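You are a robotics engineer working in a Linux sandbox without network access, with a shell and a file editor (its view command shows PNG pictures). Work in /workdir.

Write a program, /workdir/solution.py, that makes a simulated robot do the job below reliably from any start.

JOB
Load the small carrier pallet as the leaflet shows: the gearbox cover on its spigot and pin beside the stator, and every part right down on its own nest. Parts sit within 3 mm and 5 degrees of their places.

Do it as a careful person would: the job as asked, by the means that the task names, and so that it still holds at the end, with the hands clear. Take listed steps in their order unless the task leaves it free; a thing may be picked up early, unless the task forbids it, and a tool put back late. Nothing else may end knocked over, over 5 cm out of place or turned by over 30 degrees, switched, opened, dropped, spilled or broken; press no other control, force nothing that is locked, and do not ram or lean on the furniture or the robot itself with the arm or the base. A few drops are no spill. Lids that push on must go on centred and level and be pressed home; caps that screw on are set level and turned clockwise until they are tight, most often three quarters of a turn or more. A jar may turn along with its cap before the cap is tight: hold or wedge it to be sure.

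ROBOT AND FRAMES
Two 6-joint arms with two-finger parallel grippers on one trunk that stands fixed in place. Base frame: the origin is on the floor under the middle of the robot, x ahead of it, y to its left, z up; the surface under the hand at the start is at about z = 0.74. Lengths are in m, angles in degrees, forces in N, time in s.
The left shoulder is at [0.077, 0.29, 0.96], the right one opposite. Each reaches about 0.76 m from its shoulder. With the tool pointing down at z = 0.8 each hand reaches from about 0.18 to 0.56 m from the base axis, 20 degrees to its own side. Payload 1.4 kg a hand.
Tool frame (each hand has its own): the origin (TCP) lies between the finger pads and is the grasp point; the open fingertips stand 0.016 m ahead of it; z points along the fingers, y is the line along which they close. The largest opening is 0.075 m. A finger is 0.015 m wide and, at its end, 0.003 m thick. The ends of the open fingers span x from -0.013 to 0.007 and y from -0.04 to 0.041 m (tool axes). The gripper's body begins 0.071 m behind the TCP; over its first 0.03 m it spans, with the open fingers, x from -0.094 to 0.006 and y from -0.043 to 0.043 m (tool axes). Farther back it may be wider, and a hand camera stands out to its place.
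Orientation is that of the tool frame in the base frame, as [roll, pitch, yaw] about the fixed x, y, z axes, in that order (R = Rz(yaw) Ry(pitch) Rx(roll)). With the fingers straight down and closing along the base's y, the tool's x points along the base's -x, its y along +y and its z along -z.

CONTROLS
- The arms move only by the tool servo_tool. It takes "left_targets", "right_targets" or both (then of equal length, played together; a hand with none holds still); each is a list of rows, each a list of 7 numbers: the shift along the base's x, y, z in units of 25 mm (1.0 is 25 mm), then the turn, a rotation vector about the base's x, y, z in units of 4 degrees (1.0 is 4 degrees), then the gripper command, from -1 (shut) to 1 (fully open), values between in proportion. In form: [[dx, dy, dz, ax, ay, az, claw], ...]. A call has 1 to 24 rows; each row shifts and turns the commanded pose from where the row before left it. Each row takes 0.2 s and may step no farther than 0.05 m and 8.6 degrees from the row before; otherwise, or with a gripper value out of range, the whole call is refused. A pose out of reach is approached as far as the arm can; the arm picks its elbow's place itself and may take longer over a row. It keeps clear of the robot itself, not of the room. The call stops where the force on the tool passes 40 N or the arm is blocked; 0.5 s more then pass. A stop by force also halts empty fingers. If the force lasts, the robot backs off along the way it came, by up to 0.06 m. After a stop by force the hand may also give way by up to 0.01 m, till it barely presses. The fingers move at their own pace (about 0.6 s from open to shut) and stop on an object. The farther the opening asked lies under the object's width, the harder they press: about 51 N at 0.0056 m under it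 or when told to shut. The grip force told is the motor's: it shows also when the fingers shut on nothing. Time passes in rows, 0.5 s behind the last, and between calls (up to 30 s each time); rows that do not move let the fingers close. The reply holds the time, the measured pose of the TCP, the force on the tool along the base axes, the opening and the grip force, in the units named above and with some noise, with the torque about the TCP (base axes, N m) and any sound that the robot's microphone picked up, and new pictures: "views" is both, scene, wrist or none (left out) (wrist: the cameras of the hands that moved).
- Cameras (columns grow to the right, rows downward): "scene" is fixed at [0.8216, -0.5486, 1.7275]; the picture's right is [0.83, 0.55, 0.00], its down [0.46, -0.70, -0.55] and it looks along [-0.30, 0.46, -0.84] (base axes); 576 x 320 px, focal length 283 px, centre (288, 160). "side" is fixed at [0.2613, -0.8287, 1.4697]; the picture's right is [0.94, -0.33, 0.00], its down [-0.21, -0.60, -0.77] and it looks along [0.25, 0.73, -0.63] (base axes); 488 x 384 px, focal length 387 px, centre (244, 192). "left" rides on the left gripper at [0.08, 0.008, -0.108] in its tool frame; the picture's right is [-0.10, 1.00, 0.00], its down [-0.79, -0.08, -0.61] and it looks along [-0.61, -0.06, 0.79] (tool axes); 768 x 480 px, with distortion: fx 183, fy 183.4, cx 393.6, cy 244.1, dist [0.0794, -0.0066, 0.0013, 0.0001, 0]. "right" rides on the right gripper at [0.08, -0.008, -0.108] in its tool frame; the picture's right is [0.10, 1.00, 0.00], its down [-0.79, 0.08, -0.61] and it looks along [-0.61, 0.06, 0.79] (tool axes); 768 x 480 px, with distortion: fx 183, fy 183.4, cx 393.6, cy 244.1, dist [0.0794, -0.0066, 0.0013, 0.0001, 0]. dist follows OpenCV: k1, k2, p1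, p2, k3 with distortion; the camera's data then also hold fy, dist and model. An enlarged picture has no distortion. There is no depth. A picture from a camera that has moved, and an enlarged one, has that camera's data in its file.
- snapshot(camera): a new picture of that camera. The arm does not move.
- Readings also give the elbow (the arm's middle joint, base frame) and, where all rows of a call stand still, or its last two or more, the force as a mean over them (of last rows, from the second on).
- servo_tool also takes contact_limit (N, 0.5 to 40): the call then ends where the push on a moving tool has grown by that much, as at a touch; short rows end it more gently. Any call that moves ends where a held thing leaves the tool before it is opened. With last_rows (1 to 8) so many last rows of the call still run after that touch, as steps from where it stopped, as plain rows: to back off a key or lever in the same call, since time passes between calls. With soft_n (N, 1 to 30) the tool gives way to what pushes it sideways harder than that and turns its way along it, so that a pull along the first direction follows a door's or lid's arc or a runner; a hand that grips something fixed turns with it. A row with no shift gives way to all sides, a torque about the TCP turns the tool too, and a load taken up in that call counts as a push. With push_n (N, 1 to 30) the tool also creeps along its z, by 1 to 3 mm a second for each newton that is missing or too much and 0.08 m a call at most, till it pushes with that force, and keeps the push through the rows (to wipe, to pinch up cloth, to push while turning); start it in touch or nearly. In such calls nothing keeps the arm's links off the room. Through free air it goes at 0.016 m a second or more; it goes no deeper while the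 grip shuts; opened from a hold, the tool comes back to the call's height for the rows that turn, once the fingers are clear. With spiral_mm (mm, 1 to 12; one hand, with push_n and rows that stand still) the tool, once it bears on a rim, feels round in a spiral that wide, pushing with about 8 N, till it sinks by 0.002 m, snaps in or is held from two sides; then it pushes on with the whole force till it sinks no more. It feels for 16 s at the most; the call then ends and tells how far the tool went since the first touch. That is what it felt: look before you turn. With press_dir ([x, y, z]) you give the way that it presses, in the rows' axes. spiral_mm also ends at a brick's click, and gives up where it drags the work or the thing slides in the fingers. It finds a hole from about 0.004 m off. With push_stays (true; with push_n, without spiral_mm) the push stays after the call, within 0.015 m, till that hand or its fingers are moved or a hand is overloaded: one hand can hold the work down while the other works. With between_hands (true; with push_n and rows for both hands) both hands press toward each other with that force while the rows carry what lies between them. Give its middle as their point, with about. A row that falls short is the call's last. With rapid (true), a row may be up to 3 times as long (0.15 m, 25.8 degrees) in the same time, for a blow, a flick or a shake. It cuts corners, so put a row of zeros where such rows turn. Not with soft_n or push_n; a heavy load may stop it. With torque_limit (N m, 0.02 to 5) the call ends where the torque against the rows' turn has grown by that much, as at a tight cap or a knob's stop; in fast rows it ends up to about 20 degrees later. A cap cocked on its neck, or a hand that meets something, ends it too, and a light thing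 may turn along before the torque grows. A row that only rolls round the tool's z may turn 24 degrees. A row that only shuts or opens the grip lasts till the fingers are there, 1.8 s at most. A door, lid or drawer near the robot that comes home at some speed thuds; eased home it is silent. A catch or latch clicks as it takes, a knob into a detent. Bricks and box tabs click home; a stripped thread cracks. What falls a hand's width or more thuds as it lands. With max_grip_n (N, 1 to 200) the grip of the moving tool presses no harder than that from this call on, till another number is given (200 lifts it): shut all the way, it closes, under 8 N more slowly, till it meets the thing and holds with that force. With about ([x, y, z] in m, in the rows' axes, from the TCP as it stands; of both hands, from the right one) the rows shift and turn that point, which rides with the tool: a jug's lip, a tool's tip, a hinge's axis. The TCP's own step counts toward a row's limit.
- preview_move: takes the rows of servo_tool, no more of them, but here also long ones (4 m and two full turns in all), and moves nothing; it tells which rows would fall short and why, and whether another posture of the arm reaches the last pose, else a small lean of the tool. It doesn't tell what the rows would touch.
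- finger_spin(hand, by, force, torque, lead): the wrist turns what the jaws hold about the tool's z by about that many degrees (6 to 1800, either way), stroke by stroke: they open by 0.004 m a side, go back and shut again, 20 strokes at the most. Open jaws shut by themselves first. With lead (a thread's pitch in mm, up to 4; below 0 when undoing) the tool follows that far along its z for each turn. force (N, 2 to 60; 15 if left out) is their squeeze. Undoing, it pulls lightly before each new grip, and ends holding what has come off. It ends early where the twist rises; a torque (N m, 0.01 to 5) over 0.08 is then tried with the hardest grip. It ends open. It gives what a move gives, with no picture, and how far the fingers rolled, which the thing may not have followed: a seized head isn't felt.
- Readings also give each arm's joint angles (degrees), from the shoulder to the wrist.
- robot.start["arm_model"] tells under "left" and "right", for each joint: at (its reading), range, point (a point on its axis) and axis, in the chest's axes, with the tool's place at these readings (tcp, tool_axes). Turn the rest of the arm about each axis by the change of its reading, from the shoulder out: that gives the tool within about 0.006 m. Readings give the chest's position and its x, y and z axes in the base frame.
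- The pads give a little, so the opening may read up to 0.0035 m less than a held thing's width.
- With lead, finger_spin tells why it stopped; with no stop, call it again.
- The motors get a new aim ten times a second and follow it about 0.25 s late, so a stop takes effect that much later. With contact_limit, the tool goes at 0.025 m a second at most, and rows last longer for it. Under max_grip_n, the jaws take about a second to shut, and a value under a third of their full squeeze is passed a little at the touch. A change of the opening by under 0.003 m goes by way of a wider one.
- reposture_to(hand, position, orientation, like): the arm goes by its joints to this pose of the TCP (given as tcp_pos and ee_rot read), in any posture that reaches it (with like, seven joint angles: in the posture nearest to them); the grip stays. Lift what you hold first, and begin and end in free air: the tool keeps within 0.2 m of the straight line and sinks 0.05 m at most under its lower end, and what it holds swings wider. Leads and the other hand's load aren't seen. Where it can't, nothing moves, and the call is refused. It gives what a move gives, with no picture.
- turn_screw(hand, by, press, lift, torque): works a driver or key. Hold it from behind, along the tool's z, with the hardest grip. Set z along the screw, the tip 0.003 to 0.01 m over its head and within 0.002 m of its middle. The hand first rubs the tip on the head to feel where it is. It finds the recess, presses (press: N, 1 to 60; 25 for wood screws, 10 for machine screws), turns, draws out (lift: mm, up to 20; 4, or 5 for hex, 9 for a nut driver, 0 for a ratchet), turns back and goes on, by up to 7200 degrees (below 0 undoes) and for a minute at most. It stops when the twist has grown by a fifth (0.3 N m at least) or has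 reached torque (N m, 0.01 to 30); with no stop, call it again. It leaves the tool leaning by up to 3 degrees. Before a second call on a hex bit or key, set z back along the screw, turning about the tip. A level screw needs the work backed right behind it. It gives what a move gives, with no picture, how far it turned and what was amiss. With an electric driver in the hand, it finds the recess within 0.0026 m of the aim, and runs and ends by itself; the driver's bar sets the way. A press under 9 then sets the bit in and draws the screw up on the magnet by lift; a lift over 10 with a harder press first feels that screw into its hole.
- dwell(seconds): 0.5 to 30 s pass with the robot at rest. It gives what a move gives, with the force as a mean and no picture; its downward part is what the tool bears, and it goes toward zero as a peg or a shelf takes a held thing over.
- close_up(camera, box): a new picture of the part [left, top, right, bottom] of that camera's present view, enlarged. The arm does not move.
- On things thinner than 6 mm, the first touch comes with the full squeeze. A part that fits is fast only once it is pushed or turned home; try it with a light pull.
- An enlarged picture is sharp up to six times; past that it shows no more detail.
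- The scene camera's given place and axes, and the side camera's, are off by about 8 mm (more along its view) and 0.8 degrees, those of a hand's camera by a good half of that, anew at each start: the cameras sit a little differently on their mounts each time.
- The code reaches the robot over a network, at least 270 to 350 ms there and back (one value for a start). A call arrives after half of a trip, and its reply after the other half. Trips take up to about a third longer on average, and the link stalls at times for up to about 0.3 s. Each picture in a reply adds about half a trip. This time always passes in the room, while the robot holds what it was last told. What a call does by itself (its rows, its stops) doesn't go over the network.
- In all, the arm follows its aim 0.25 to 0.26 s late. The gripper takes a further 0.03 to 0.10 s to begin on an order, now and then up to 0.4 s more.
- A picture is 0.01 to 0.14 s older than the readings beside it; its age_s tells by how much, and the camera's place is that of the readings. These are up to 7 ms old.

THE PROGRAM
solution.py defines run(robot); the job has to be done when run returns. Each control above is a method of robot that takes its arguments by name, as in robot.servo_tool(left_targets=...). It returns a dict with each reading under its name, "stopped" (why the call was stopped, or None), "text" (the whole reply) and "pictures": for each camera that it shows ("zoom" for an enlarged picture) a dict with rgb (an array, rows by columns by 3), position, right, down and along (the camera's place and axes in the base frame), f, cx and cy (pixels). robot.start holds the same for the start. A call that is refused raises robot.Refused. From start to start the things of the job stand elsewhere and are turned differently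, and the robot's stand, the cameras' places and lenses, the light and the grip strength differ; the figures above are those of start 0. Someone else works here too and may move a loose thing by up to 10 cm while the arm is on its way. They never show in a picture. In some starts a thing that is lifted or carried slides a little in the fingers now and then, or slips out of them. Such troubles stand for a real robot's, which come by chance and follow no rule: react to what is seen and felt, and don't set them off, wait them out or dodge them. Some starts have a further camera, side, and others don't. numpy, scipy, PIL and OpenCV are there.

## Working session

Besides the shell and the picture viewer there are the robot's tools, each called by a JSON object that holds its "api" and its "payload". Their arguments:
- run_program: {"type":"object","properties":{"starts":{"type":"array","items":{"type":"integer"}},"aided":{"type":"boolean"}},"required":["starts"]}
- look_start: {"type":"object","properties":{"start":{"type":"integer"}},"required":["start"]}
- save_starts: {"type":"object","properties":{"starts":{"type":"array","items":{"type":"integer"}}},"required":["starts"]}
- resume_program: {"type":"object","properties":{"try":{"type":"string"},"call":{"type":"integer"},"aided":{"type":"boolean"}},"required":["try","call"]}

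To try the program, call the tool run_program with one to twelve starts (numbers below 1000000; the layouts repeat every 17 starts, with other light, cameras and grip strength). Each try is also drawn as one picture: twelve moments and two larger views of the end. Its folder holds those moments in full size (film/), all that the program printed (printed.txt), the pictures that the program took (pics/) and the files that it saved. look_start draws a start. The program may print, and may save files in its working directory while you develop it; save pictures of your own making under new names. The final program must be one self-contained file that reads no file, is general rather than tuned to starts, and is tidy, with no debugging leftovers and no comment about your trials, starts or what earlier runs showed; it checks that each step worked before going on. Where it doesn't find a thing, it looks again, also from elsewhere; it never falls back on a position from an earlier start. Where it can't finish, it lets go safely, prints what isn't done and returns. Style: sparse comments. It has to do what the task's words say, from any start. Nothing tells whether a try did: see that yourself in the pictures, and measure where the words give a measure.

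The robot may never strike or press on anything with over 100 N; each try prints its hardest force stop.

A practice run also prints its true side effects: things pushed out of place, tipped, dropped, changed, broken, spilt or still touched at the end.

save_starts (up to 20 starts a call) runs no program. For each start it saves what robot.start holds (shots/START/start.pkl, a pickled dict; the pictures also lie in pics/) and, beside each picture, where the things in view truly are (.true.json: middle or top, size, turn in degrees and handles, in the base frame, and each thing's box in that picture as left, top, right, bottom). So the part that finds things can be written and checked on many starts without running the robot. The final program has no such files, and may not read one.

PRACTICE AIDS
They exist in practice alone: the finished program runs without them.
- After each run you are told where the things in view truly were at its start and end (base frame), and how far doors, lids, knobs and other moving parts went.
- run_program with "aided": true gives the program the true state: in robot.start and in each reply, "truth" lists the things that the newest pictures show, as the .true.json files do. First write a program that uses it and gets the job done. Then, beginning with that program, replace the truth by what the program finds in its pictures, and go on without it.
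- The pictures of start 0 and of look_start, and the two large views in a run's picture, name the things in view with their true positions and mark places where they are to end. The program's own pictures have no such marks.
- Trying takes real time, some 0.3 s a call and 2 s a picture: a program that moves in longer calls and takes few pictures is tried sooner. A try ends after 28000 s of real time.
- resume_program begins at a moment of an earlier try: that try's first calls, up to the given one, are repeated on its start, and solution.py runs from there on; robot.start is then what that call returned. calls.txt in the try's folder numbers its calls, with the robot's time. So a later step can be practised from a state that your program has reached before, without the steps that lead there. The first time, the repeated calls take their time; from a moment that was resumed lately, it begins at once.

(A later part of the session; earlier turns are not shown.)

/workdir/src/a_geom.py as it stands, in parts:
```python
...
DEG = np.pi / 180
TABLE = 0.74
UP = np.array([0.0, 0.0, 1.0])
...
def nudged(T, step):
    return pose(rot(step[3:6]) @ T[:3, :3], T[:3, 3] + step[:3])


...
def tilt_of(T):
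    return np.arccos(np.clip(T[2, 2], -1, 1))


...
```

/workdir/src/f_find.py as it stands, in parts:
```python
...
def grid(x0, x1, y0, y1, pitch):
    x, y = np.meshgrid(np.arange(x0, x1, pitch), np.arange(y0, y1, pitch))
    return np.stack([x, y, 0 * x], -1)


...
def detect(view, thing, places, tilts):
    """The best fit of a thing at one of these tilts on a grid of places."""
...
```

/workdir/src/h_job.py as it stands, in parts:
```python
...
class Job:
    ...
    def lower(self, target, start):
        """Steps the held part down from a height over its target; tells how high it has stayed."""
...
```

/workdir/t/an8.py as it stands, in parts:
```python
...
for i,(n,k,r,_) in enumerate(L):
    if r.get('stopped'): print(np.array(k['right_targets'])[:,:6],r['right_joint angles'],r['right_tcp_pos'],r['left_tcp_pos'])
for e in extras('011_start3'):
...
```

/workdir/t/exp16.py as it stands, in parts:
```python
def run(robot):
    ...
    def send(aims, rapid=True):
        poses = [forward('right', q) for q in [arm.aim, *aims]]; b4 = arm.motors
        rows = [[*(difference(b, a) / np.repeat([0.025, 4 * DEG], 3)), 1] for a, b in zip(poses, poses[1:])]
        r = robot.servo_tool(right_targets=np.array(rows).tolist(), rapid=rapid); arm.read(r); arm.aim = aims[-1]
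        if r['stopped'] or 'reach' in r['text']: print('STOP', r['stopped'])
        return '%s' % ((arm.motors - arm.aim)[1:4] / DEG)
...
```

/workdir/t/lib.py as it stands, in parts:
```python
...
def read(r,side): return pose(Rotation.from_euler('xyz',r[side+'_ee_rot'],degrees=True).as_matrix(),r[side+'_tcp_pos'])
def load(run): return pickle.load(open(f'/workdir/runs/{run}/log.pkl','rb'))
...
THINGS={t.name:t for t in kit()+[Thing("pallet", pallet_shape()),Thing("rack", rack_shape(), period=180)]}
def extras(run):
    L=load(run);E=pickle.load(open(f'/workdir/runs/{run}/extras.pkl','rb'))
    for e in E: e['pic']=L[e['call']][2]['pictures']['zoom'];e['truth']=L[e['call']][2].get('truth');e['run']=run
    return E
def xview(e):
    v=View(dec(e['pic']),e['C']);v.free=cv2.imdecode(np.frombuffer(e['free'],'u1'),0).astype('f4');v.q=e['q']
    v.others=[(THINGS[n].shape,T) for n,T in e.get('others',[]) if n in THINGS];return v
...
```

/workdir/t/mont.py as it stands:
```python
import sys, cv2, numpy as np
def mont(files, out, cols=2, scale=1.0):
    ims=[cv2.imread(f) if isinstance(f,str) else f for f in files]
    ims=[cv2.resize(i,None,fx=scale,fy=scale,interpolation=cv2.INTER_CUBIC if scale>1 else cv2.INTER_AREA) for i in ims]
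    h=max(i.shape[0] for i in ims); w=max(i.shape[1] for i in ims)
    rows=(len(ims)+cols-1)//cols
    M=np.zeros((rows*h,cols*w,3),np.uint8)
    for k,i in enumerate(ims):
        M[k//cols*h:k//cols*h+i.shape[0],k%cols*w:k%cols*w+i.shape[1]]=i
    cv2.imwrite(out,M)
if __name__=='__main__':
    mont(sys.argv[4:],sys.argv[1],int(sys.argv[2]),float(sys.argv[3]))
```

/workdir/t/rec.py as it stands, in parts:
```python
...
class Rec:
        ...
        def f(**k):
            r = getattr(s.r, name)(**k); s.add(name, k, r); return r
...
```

View /workdir/runs/020_start7/film.png

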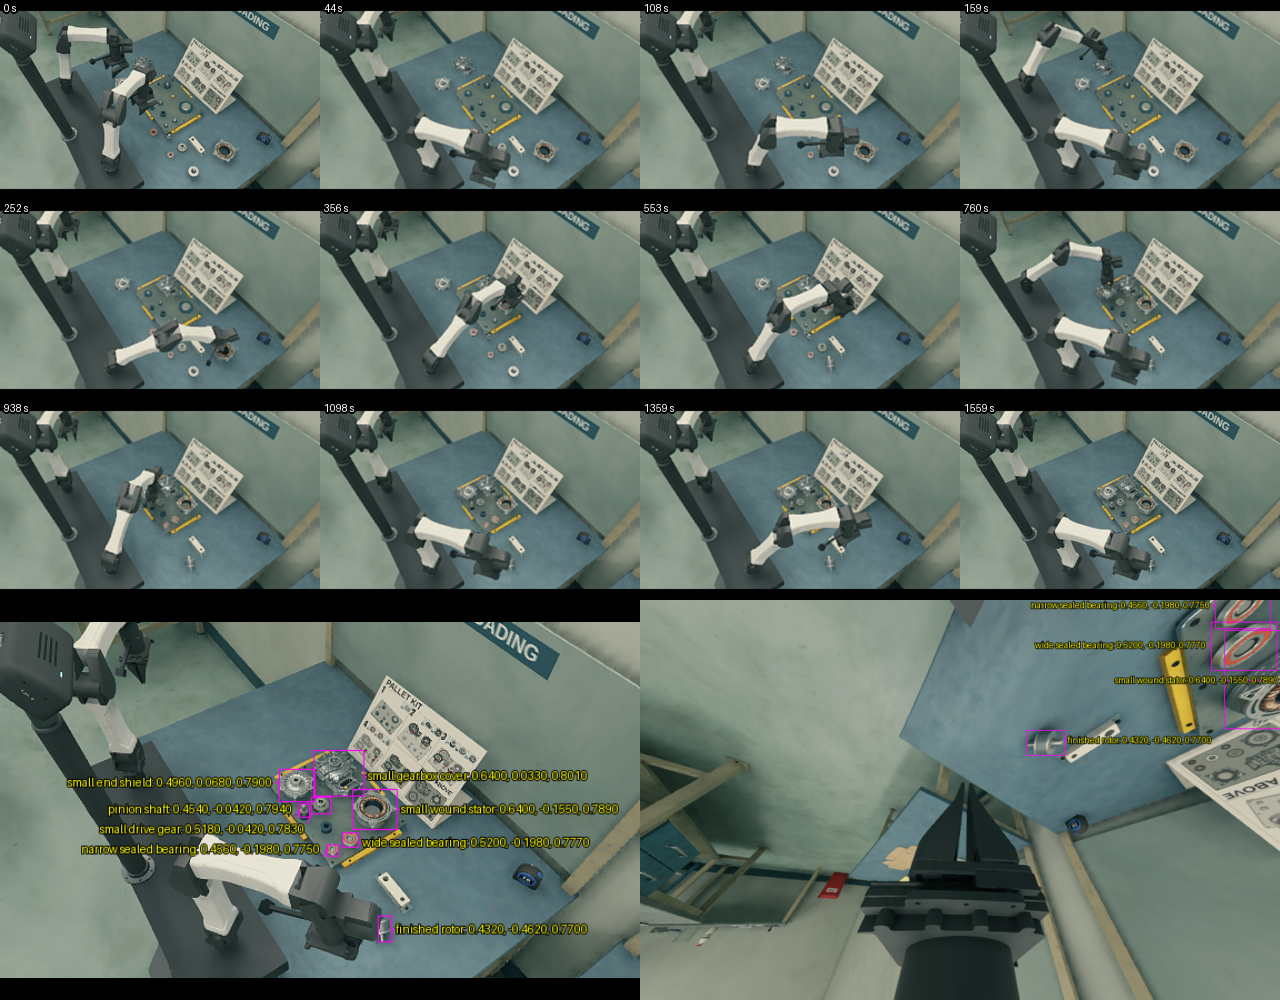

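```bash
cd /workdir; cat t/lib.py; cat t/x.py; cat > t/an21.py <<'E'
import sys,pickle,glob,numpy as np
d=sorted(glob.glob('/workdir/runs/*_start%s'%sys.argv[1]))[-1]
log=pickle.load(open(d+'/log.pkl','rb'))
last={}
for i,(n,k,r,_) in enumerate(log):
    for t in r.get('truth') or []:
        if sys.argv[2] in t['name']:
            key=(tuple(t['centre']),t['tilt'])
            if key!=last.get(0): print('   (last seen before at',last.get(1),')');print(i,n,r.get('clock'),t['name'],key,t['yaw'])
            last[0]=key; last[1]=i
    if 'sound' in r.get('text','').lower() or 'thud' in r.get('text',''): print(i,r['text'][-200:])
E
python3 t/an21.py 7 rotor; sed -n 95,137p runs/020_start7/out.txt | grep -v tap | cut -c1-150
```

```text
import pickle,glob,sys,time
for _f in sorted(glob.glob('/workdir/src/*.py')): exec(compile(open(_f).read(),_f,'exec'))
np.set_printoptions(precision=3,suppress=True,linewidth=170)
sys.path.insert(0,'/workdir/t')
from mont import mont
def read(r,side): return pose(Rotation.from_euler('xyz',r[side+'_ee_rot'],degrees=True).as_matrix(),r[side+'_tcp_pos'])
def load(run): return pickle.load(open(f'/workdir/runs/{run}/log.pkl','rb'))
def dec(p):
    p=dict(p);p['rgb']=np.ascontiguousarray(cv2.imdecode(np.frombuffer(p['jpg'],np.uint8),1)[...,::-1]);return p
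def shots(run):
    out=[];last=None
    for i,(name,k,r,note) in enumerate(load(run)):
        if 'clock' in r: last=r
        for c,p in r['pictures'].items():
            out.append(dict(i=i,cam=k.get('camera',c),zoom=c=='zoom',pic=p,r=last,note=note,run=run,truth=r.get('truth')))
    return out
def cam(p): 
    U,_,V=np.linalg.svd(np.c_[p['right'],p['down'],p['along']]);return pose(U@V,p['position'])
def ortho(p,T,c,z,half=(0.22,0.18),res=0.0005):
    ys,xs=np.meshgrid(np.arange(half[0],-half[0],-res),np.arange(half[1],-half[1],-res))
    P=apply(inv(T),np.stack([xs+c[0],ys+c[1],np.full_like(xs,z)],-1))
    im=cv2.remap(p['rgb'],(P[...,0]/P[...,2]*p['f']+p['cx']-.5).astype('f4'),(P[...,1]/P[...,2]*p['f']+p['cy']-.5).astype('f4'),cv2.INTER_CUBIC)[...,::-1].copy()
    return im
def draw(v,items,scale=1,im=None):
    if im is None: im=cv2.resize(v.rgb[...,::-1].astype(np.uint8),None,fx=scale,fy=scale,interpolation=cv2.INTER_CUBIC)
    for it in items:
        _,uv,n=v.outline(it[0],it[1]);col=it[2] if len(it)>2 else (0,0,255)
        for p in uv: cv2.circle(im,tuple((((p+.5)*scale-.5)*16).astype(int)),12,col,-1,cv2.LINE_AA,4)
    return im
def text(im,s,y=16):
    cv2.putText(im,s,(4,y),0,0.5,(0,0,0),3);cv2.putText(im,s,(4,y),0,0.5,(0,255,255),1);return im
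class FixedN:
    "evaluate a shape builder with the sample counts frozen"
def bundle(views,poses,build,par,free,sig=2.0,reach=5,iters=3,posecov=None,verbose=True,parsig=3.0):
    "views: list of View; poses: object poses; build(par)->Shape"
    par={k:v+(np.random.uniform(.01,.03) if k in free else 0) for k,v in par.items()}
    for it in range(iters):
        sh=build(par);alts=[]
        for k in free:
            for e in(1e-5,-1e-5):
                a=build({**par,k:par[k]+e})
                if len(a.points)==len(sh.points) and len(a.sides)==len(sh.sides): break
            alts.append((a,e))
        H=np.eye(len(free))/parsig**2;g=np.zeros(len(free));ms=[]
        for i,v in enumerate(views):
            f=v.refine(sh,poses[i],spread(10,3) if posecov is None else posecov,reach=max(reach,2.5));poses[i]=f.T;ms.append(f.match)
            P,uv,n=v.outline(sh,f.T);keep=v.kept
            if len(P)<20: continue
            M=np.einsum('ni,nij->nj',n,v.motion(P,f.T[:3,3]));eye=apply(inv(f.T),v.T[:3,3]);P0=sh.edges(eye)[0][keep]
            Ml=M[:,:3]@f.T[:3,:3]
            B=np.stack([((a.edges(eye)[0][keep]-P0)/e*Ml).sum(1) for a,e in alts],1)
            off,w=v.peaks(uv,n,int(reach));like=w*np.exp(-.5*(off/sig)**2);sh_=like/(like.sum(1,keepdims=True)+.3);W=sh_.sum(1);y=(sh_*off).sum(1)
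            A=np.c_[M,B];HH=(A.T*W)@A;gg=A.T@y
            K=HH[6:,:6]@np.linalg.inv(HH[:6,:6]+np.linalg.inv(spread(10,3) if posecov is None else posecov))
            H+=HH[6:,6:]-K@HH[:6,6:];g+=gg[6:]-K@gg[:6]
        d=np.linalg.solve(H,g)*1.3
        for k,x in zip(free,d): par[k]+=x
        if verbose: print('match %.3f min %.2f step %.2f'%(np.mean(ms),np.min(ms),abs(d).max()),end=' | ')
    if verbose: print()
    return par,np.array(ms)
def mkview(s,thr=62):
    v=View(dec(s['pic']))
    dark=cv2.morphologyEx((cv2.GaussianBlur(v.rgb.max(-1),None,2)<thr).astype('u1'),cv2.MORPH_OPEN,np.ones((21,21)))
    v.free*=1-cv2.dilate(dark,np.ones((15,15)));return v
def joints(r,side):
    j=np.radians(r[side+'_joint angles']);s=-1 if side=='left' else 1
    q=np.array([s*j[0],j[1],j[3],j[4],s*(j[5]-np.pi/2),s*j[6]])
    W=1/np.repeat([.12*MM,.035*DEG],3);J=jacobian(side,q)*W[:,None]
    return q+np.linalg.solve(J.T@J+np.eye(6)/(.035*DEG)**2,J.T@(W*difference(read(r,side),forward(side,q))))
def plot(series,w=500,h=250,step=1.0):
    im=np.full((h,w,3),255,np.uint8);A=np.array(series);lo,hi=A.min(),A.max()+1e-9
    Y=lambda y:(h-5-(y-lo)/(hi-lo)*(h-10))
    for g in np.arange(np.ceil(lo/step)*step,hi,step): cv2.line(im,(0,int(Y(g))),(w,int(Y(g))),(215,215,215))
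    for s,c in zip(A,[(200,0,0),(0,0,220),(0,150,0),(0,0,0)]): cv2.polylines(im,[np.c_[np.linspace(2,w-2,len(s)),Y(s)].astype(np.int32)],False,c,1,cv2.LINE_AA)
    return cv2.rectangle(im,(0,0),(w-1,h-1),0)
def last(n=1): return [d.split('/')[-1] for d in sorted(glob.glob('/workdir/runs/*'))[-n:]]
def scatter(sets,xr,yr,w=260,h=230,step=1):
    im=np.full((h,w,3),255,np.uint8);X=lambda x:int((x-xr[0])/(xr[1]-xr[0])*w);Y=lambda y:int(h-(y-yr[0])/(yr[1]-yr[0])*h)
    for g in np.arange(np.ceil(xr[0]/step)*step,xr[1],step): cv2.line(im,(X(g),0),(X(g),h),(220,220,220) if abs(g)>1e-9 else (90,90,90))
    for g in np.arange(np.ceil(yr[0]/step)*step,yr[1],step): cv2.line(im,(0,Y(g)),(w,Y(g)),(220,220,220) if abs(g)>1e-9 else (90,90,90))
    for (x,y),c in zip(sets,[(200,0,0),(0,0,220),(0,150,0),(0,0,0)]):
        for a,b in zip(x,y): cv2.circle(im,(X(a),Y(b)),1,c,-1)
    return cv2.rectangle(im,(0,0),(w-1,h-1),0)
THINGS={t.name:t for t in kit()+[Thing("pallet", pallet_shape()),Thing("rack", rack_shape(), period=180)]}
def extras(run):
    L=load(run);E=pickle.load(open(f'/workdir/runs/{run}/extras.pkl','rb'))
    for e in E: e['pic']=L[e['call']][2]['pictures']['zoom'];e['truth']=L[e['call']][2].get('truth');e['run']=run
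    return E
def xview(e):
    v=View(dec(e['pic']),e['C']);v.free=cv2.imdecode(np.frombuffer(e['free'],'u1'),0).astype('f4');v.q=e['q']
    v.others=[(THINGS[n].shape,T) for n,T in e.get('others',[]) if n in THINGS];return v
def rundir(s): return s if '_' in s else sorted(glob.glob(f'/workdir/runs/*_start{s}'))[-1].split('/')[-1]
def aims(run,side):
    L=load(run);C=read(L[0][2],side);o=[]
    for i,(n,k,r,_) in enumerate(L):
        if side+'_targets' in k and n=='servo_tool':
            for row in np.array(k[side+'_targets']): C=nudged(C,row[:6]*np.repeat([.025,4*DEG],3))
            if r['stopped']: C=read(r,side)
            o.append((i,inverse(side,C),joints(r,side),np.r_[r[side+'_force'],r[side+'_moment']],r))
    return o
exec(open('/workdir/t/lib.py').read())
# x.py cols scale run:call,call ...
ims=[]
for a in sys.argv[3:]:
  r,cs=a.split(':');r=rundir(r);E=extras(r);L=load(r)
  for c in cs.split(','):
    raw=c.endswith('r');c=int(c.strip('r'));im=dec(list(L[c][2]['pictures'].values())[0])['rgb'][...,::-1].copy()
    for e in E:
        if e['call']==c and not raw:
            v=xview(e);cv2.drawContours(im,cv2.findContours(v.free.astype('u1'),cv2.RETR_LIST,cv2.CHAIN_APPROX_SIMPLE)[0],-1,(0,200,0))
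            if 'name' in e and e['name'] in THINGS: draw(v,[(THINGS[e['name']].shape,e['T'])],im=im)
    ims.append(text(np.ascontiguousarray(im[::-1,::-1]),a.split(':')[0]+' #%d'%c))
mont(ims,'/workdir/t/a.png',int(sys.argv[1]),float(sys.argv[2]))
   (last seen before at None )
0 start 0.0 finished rotor ((0.411, -0.515, 0.782), 0) 125.0
   (last seen before at 178 )
179 servo_tool 362.6 finished rotor ((0.432, -0.462, 0.77), 127) 179.0
  #139 sight stator m0.77 n473 [-0.8 -0.9 -0.1 -0. -0. -0.2] truth [528. -530.] 0 -84.0 0
  slid [-3.5 -0.5 -7.7 0.5 0.4 -0.2]
  shut [0.2 -0.3 -0.9 -0.1 -0.2 -0.1] 26.9
  #147 held w26.9 stator m0.72 n450 [0.6 -1.7 -1.3 -0.1 -0. -1.7] truth [527. -530.] 29 -86.0 0
  #150 held w26.9 stator m0.64 n448 [0.1 0. -0. -0. -0. -0.1] truth [635. -152.] 67 -89.0 1
  #151 pallet m0.71 n170 [-0. -0.2 0.1 0.1 -0.1 0.1]
  #159 held w26.9 stator m0.67 n450 [0. -0.1 -0.1 -0. -0. -0. ] truth [640. -157.] 42 -89.0 0
  #160 pallet m0.66 n148 [-0.2 0.2 0. 0.3 -0.8 0.3]
   down 11 [-0.5 -0.5 9.2 -0.1 0.3 -0.1]
   down 8 [-0.5 -0.5 9.2 -0.1 0.3 -0.1]
   down 5 [-0.8 0. 5.2 0. 0.4 -0. ]
   down 2 [-0.4 -0.2 2.8 -0.1 0.5 -0.1]
   down -1 [-0.7 0.2 -0.6 0. 0.4 0. ]
  #177 pallet m0.00 n128 [0. 0. 0. 0. 0. 0.]
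  #178 sight stator m0.69 n496 [-1.2 0.2 -1.8 -0.1 -0.2 0.1] truth [640. -155.] 27 -89.0 0
plan rotor 0.7/0.7 here 0.2 right tilt 10 [0. 54.] [-83. -70. 24. 55.] [-33. 38. 96. 31. 0. -3.] [23. 46. 75. 44. 0. 2.]
  #180 sight rotor m0.07 n191 [3.5 3.6 1.4 2.2 -0.6 0. ] truth [432. -462.] -25 179.0 127
rotor: it is not where it was
  #183 pallet m0.65 n306 [-0.7 -0.2 0.6 0.2 0.2 0.1]
```

```bash
cd /workdir; python3 - <<'E'
exec(open('t/lib.py').read())
L=load('020_start7')
for i in range(176,196):
    n,k,r,_=L[i]
    print(i,n,r.get('clock'),r.get('right_tcp_pos'),len(k.get('right_targets',[])),list(r['pictures']))
print(L[179][2]['text'][:1200])
C=read(L[176][2],'right')
for row in np.array(L[179][1]['right_targets']):
    C=nudged(C,row[:6]*np.repeat([.025,4*DEG],3)); print(C[:3,3],end=' ')
E
python3 t/x.py 3 0.7 7:180r,184r,187r,190r,191
```

```text
176 servo_tool 355.8 [0.634, -0.1943, 0.8637] 14 []
177 close_up None None 0 ['zoom']
178 close_up None None 0 ['zoom']
179 servo_tool 362.6 [0.4076, -0.5218, 0.8862] 19 []
180 close_up None None 0 ['zoom']
181 servo_tool 365.5 [0.4097, -0.5219, 0.897] 6 []
182 servo_tool 368.4 [0.4199, -0.5208, 0.9738] 9 []
183 close_up None None 0 ['zoom']
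184 close_up None None 0 ['zoom']
185 servo_tool 374.1 [0.4144, -0.5132, 0.9593] 10 []
186 close_up None None 0 ['zoom']
187 close_up None None 0 ['zoom']
188 servo_tool 381.0 [0.4224, -0.5259, 0.9744] 15 []
189 close_up None None 0 ['zoom']
190 close_up None None 0 ['zoom']
191 close_up None None 0 ['zoom']
192 servo_tool 387.8 [0.5567, -0.4074, 1.0093] 13 []
193 close_up None None 0 ['zoom']
194 close_up None None 0 ['zoom']
195 servo_tool 393.0 [0.444, -0.4774, 1.0094] 10 []
clock: 362.6
left_tcp_pos: [0.2064, 0.5087, 1.0625]
left_ee_rot: [180.0, 15.2, -125.1]
left_force: [0.9, 1.1, 0.0]
left_moment: [-0.04, 0.03, 0.01]
left_width: 0.0578
left_grip_force: 0.0
left_joint angles: [-55.0, -5.2, 0.0, 89.8, 80.2, 90.0, -0.1]
left_elbow: [0.058, 0.297, 1.2231]
right_tcp_pos: [0.4076, -0.5218, 0.8862]
right_ee_rot: [-178.7, 13.2, 150.0]
right_force: [-1.1, 0.8, -1.2]
right_moment: [-0.07, -0.01, -0.06]
right_width: 0.0718
right_grip_force: 0.0
right_joint angles: [-32.0, 30.6, 0.0, 86.2, 50.0, 90.8, -2.0]
right_elbow: [0.191, -0.382, 1.1871]
right joints allow a turn about the tool's z of: [120.0, -120.0]
chest position: [0.0, 0.0, 0.96]
chest axes: [[1.0, 0.0, 0.0], [0.0, 1.0, 0.0], [0.0, 0.0, 1.0]]
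[ 0.633 -0.197  0.858] [ 0.622 -0.231  0.874] [ 0.614 -0.262  0.875] [ 0.604 -0.292  0.877] [ 0.592 -0.32   0.879] [ 0.578 -0.348  0.88 ] [ 0.563 -0.374  0.882] [ 0.547 -0.398  0.883] [ 0.529 -0.421  0.884] [ 0.509 -0.442  0.886] [ 0.489 -0.461  0.887] [ 0.468 -0.478  0.888] [ 0.446 -0.494  0.889] [ 0.423 -0.507  0.89 ] [ 0.407 -0.516  0.89 ] [ 0.4   -0.519  0.89 ] [ 0.4   -0.519  0.89 ] [ 0.4   -0.519  0.89 ] [ 0.408 -0.522  0.885] 
```

View /workdir/t/a.png

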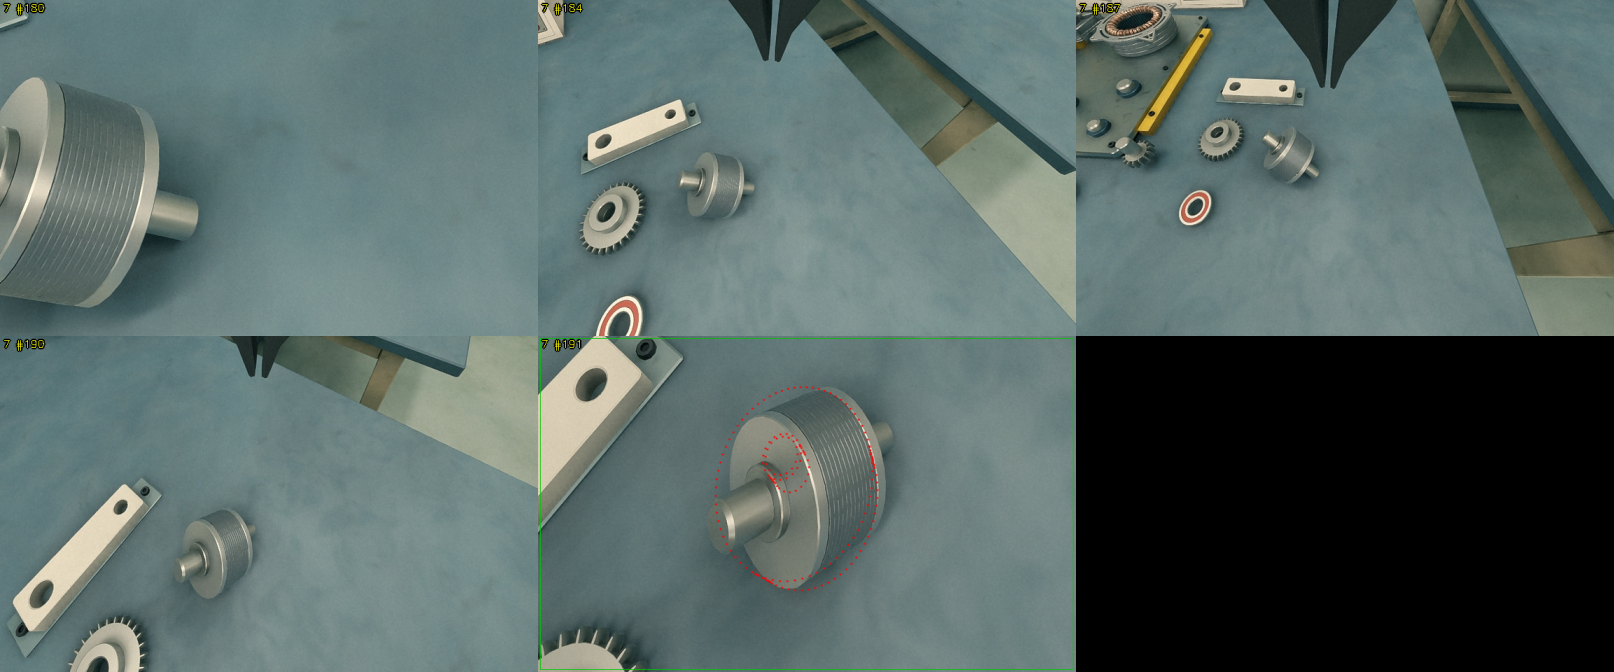

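```bash
cd /workdir; grep -n -B12 -A8 STOP runs/020_start7/out.txt | cut -c1-170; cat t/ed.py; cat t/pl.py
```

```text
278-   down 5 [-0.1 0.2 6.4 0. 0.3 -0.2]
279-      tap [0. 0.4 0.2 -0.5 0. -0. ] [0. 0.5 0.2 -0.6 -0. -0. ] [0.1 1.1 0.2 0.6 0.8 0.8]
280-   down 2 [-0.1 0.2 1.6 0. 0.4 -0.1]
281-      tap [0. 0.2 0.1 -0.4 0. -0. ] [0. 0.1 0.1 -0.2 0. -0. ] [0.1 1. 0.1 0.5 0.8 0.8]
282-      tap [0. 0.1 0.1 -0.2 0. -0. ] [0. 0.1 -0. 0. 0. -0. ] [0.1 1.2 0.3 0.6 0.8 0.8]
283-   down -1 [-0.1 0.2 0.1 0. 0.4 -0.1]
284-  #408 pallet m0.72 n448 [0.1 0.1 0.1 0. -0. 0. ]
285-  #409 sight wide bearing m0.80 n263 [-0.1 -0.1 0.3 -0. -0.2 0. ] truth [520. -198.] 30 175.0 0
286-plan narrow bearing 2.4/2.4 here 0.9 right tilt 5 [0. 35.] [-113. -148. 30. 30.] [-11. 30. 118. 22. 0. -1.] [15. 42. 90. 39. 0. -2.]
287-  #411 sight narrow bearing m0.77 n201 [-1.2 0.4 -0.9 0.2 0.3 0. ] truth [377. -360.] 0 -45.0 0
288-  #413 sight narrow bearing m0.80 n198 [-0.3 -0.1 -0.4 0.1 0.3 0. ] truth [377. -360.] 0 -45.0 0
289-  slid [-2. -0.4 -5. 0.3 0.5 -0.1]
290:STOP stopped in row 2 (right hand): the force on the tool passed its limit at 40 N (the readings are from after the stop); the commanded pose is now the measured one 
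291-      tap [-0.1 -0.4 -0. -0.1 0. -0. ] [-0.1 -0.4 -0. -0.1 -0. 0. ] [-0.1 0.7 0.3 0.4 0.5 0.6]
292-  shut [-0.2 -0.1 0.2 0.1 -0.1 0.1] 33.8
293-  #420 held w33.8 narrow bearing m0.79 n142 [0.6 0.2 -0.3 0. 0.3 0. ] truth [379. -359.] 28 -45.0 0
294-  #422 held w33.8 narrow bearing m0.75 n146 [0. -0. -0.1 -0. -0. -0. ] truth [459. -198.] 76 -20.0 1
295-  #423 pallet m0.76 n451 [0.1 -0. -0. 0. -0.1 -0. ]
296-      tap [0. 1. 0.3 -0.2 -0.1 0. ] [0. 1.5 0.1 -0.2 -0.1 0. ] [-0.1 0.7 -0.3 0.4 0.5 0.6]
297-  #426 held w33.8 narrow bearing m0.75 n143 [-0.1 -0.1 0.2 -0.1 -0.1 0. ] truth [455. -198.] 42 -20.0 1
298-  #427 pallet m0.76 n348 [0.2 -0.1 0.3 -0. -0.1 -0. ]
def ed(f,*pairs):
    f='/workdir/'+f;s=open(f).read()
    for a,b in zip(pairs[::2],pairs[1::2]):
        if isinstance(a,tuple):
            i=s.index(a[0]);j=s.index(a[1],i+1) if a[1] else len(s);s=s[:i]+b+s[j:]
        else:
            assert s.count(a)==1,(s.count(a),a);s=s.replace(a,b)
    open(f,'w').write(s)
exec(open('/workdir/t/lib.py').read())
import json
np.set_printoptions(precision=0)
FULL={'cover':'small gearbox cover','stator':'small wound stator','rotor':'finished rotor','gear':'small drive gear','shield':'small end shield','wide bearing':'wide sealed bearing','narrow bearing':'narrow sealed bearing','pinion':'pinion shaft'}
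def world(s):
    class R: start=pickle.load(open(f'/workdir/shots/{s}/start.pkl','rb'))
    th={t['name']:t for f in glob.glob(f'/workdir/shots/{s}/pics/*.true.json') for t in json.load(open(f))['things']}
    j=Job(R);P=lambda t:pose(rz((t['yaw']+90)*DEG),[*t['centre'][:2],t['foot_top_z'][0]])
    j.pallet.T=levelled(P(th['small carrier pallet']));j.leaflet.T=j.pallet.T@pose(p=[.187,0,0])
    for p in j.parts:
        t=th[FULL[p.name]];p.T=P(t)@pose(p=[0,.0215*(p.name=='cover'),0])
        if t['tilt']>45: p.T=pose(rz((t['yaw']+90)*DEG)@ry(t['tilt']*DEG),t['centre'])@pose(p=-UP*p.height/2)
    return j
if __name__=='__main__':
  for s in sys.argv[2:]:
    j=world(s)
    for p in j.parts:
        if p.name in sys.argv[1] or sys.argv[1]=='all':
            t0=time.time();print(s,'r%.0f'%(1000*min(norm((p.T[:3,3]-shoulder(a.side))[:2]) for a in j.arms)),getattr(j.blocker(p),'name',''),end=' ')
            plan_move(p,j.arms,j.pallet.T,j.scenery(p))
            if time.time()-t0>8: print('   %.0fs'%(time.time()-t0))
        p.T=j.pallet.T@p.nest
if __name__=='__main__' and sys.argv[1]=='lying':
    j=world(6)
    for p in j.parts[:2]: p.T=j.pallet.T@p.nest
    for p in j.parts[2],j.parts[7]:
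      if p.name=='pinion':
        for o in j.parts[:7]: o.T=j.pallet.T@o.nest
      for S in p.stances([90])[::6]:
        p.T=shifted(S,[.453,-.366,TABLE]);t0=time.time();print(round(bearing_of(p.T[:3,2])/DEG),end=' ');plan_move(p,j.arms,j.pallet.T,j.scenery(p));print('%.0fs'%(time.time()-t0),end=' ')
```

```bash
cd /workdir; cat > t/an22.py <<'E'
exec(open('t/lib.py').read())
np.set_printoptions(precision=1)
for run,calls in (('020_start7',(184,187,190)),('020_start6',None),('019_start6',None),('019_start3',None)):
  for e in extras(run):
    if e['tag']=='survey' and (calls is None or e['call'] in calls):
        v=xview(e);v.others=[o for o in v.others if o[0] is not THINGS['rotor'].shape]
        c=[t for t in load(run)[e['call']][2]['truth'] if 'rotor' in t['name']]
        if not c: continue
        c=c[0];x,y,_=c['centre']
        for tilts in (0,),(20,),(48,),(68,),(90,),(105,),(127,):
            t0=time.time();f=detect(v,THINGS['rotor'],grid(x-.1,x+.1,y-.1,y+.1,.0018)+UP*TABLE,tilts)
            if f.T is not None: print('%d:%.2f(%d)'%(tilts[0],f.match,tilt_of(f.T)/DEG),end=' ')
        print(run,e['call'],c['tilt'],'%.1fs'%(time.time()-t0))
E
python3 t/an22.py
```

```text
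0:0.30(1) 20:0.30(23) 48:0.45(46) 68:0.51(60) 90:0.36(84) 105:0.37(116) 127:0.56(127) 020_start7 184 127 0.7s
0:0.29(1) 20:0.41(26) 48:0.44(46) 68:0.46(67) 90:0.32(93) 105:0.32(106) 127:0.51(126) 020_start7 187 127 0.7s
0:0.34(1) 20:0.38(18) 48:0.53(52) 68:0.43(66) 90:0.26(88) 105:0.44(113) 127:0.62(127) 020_start7 190 127 0.5s
0:0.10(0) 20:0.26(18) 48:0.18(49) 68:0.37(69) 90:0.16(86) 105:0.21(110) 127:0.14(128) 020_start6 28 90 0.1s
0:0.28(2) 20:0.36(18) 48:0.32(47) 68:0.50(64) 90:0.57(90) 105:0.33(102) 127:0.47(121) 020_start6 36 90 0.6s
0:0.26(0) 20:0.29(19) 48:0.36(50) 68:0.44(73) 90:0.59(91) 105:0.42(104) 127:0.37(122) 020_start6 42 90 0.5s
0:0.26(1) 20:0.33(23) 48:0.28(48) 68:0.51(74) 90:0.64(91) 105:0.53(94) 127:0.34(127) 020_start6 48 90 0.5s
020_start6 54 90 0.0s
020_start6 59 90 0.0s
020_start6 63 90 0.0s
90:0.19(97) 105:0.14(107) 127:0.20(122) 020_start6 66 90 0.1s
0:0.21(0) 20:0.25(22) 48:0.19(45) 68:0.42(68) 90:0.21(91) 105:0.37(106) 127:0.42(125) 020_start6 72 90 0.2s
0:0.25(0) 20:0.39(17) 48:0.34(46) 68:0.49(63) 90:0.59(90) 105:0.40(100) 127:0.48(122) 020_start6 77 90 0.5s
0:0.72(1) 20:0.38(19) 48:0.39(43) 68:0.40(60) 90:0.33(86) 105:0.32(102) 127:0.32(127) 020_start6 242 0 0.7s
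019_start6 28 90 0.0s
0:0.26(0) 20:0.39(18) 48:0.36(48) 68:0.50(63) 90:0.57(90) 105:0.42(100) 127:0.28(121) 019_start6 33 90 0.6s
0:0.25(0) 20:0.32(19) 48:0.41(49) 68:0.34(69) 90:0.65(91) 105:0.51(93) 127:0.36(127) 019_start6 41 90 0.7s
019_start6 50 90 0.0s
019_start6 55 90 0.0s
0:0.11(0) 20:0.19(17) 48:0.34(53) 68:0.14(65) 90:0.13(89) 105:0.12(108) 127:0.11(128) 019_start6 62 90 0.1s
0:0.29(0) 20:0.37(25) 48:0.36(53) 68:0.49(61) 90:0.57(91) 105:0.45(99) 127:0.47(124) 019_start6 68 90 0.8s
0:0.23(1) 20:0.39(23) 48:0.47(49) 68:0.38(69) 90:0.51(89) 105:0.39(108) 127:0.40(120) 019_start3 28 85 0.5s
0:0.48(0) 20:0.39(15) 48:0.41(52) 68:0.43(61) 90:0.50(84) 105:0.43(111) 127:0.42(123) 019_start3 33 85 0.8s
0:0.25(0) 20:0.39(29) 48:0.46(48) 68:0.37(69) 90:0.60(84) 105:0.39(104) 127:0.44(126) 019_start3 42 85 1.1s
019_start3 48 85 0.0s
019_start3 54 85 0.0s
0:0.45(0) 20:0.48(9) 48:0.42(52) 68:0.39(60) 90:0.49(89) 105:0.43(97) 127:0.43(125) 019_start3 59 85 0.8s
0:0.49(0) 20:0.41(16) 48:0.40(52) 68:0.42(62) 90:0.50(84) 105:0.40(96) 127:0.45(123) 019_start3 64 85 1.0s
0:0.24(0) 20:0.25(20) 48:0.44(46) 68:0.32(69) 90:0.64(85) 105:0.43(102) 127:0.38(132) 019_start3 68 85 0.9s
019_start3 74 85 0.0s
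019_start3 77 85 0.0s
0:0.12(0) 20:0.22(19) 48:0.18(52) 68:0.20(63) 90:0.26(82) 105:0.19(106) 127:0.25(127) 019_start3 82 85 0.2s
0:0.22(0) 20:0.29(23) 48:0.34(47) 68:0.40(63) 90:0.59(84) 105:0.48(107) 127:0.32(132) 019_start3 87 85 1.0s
```

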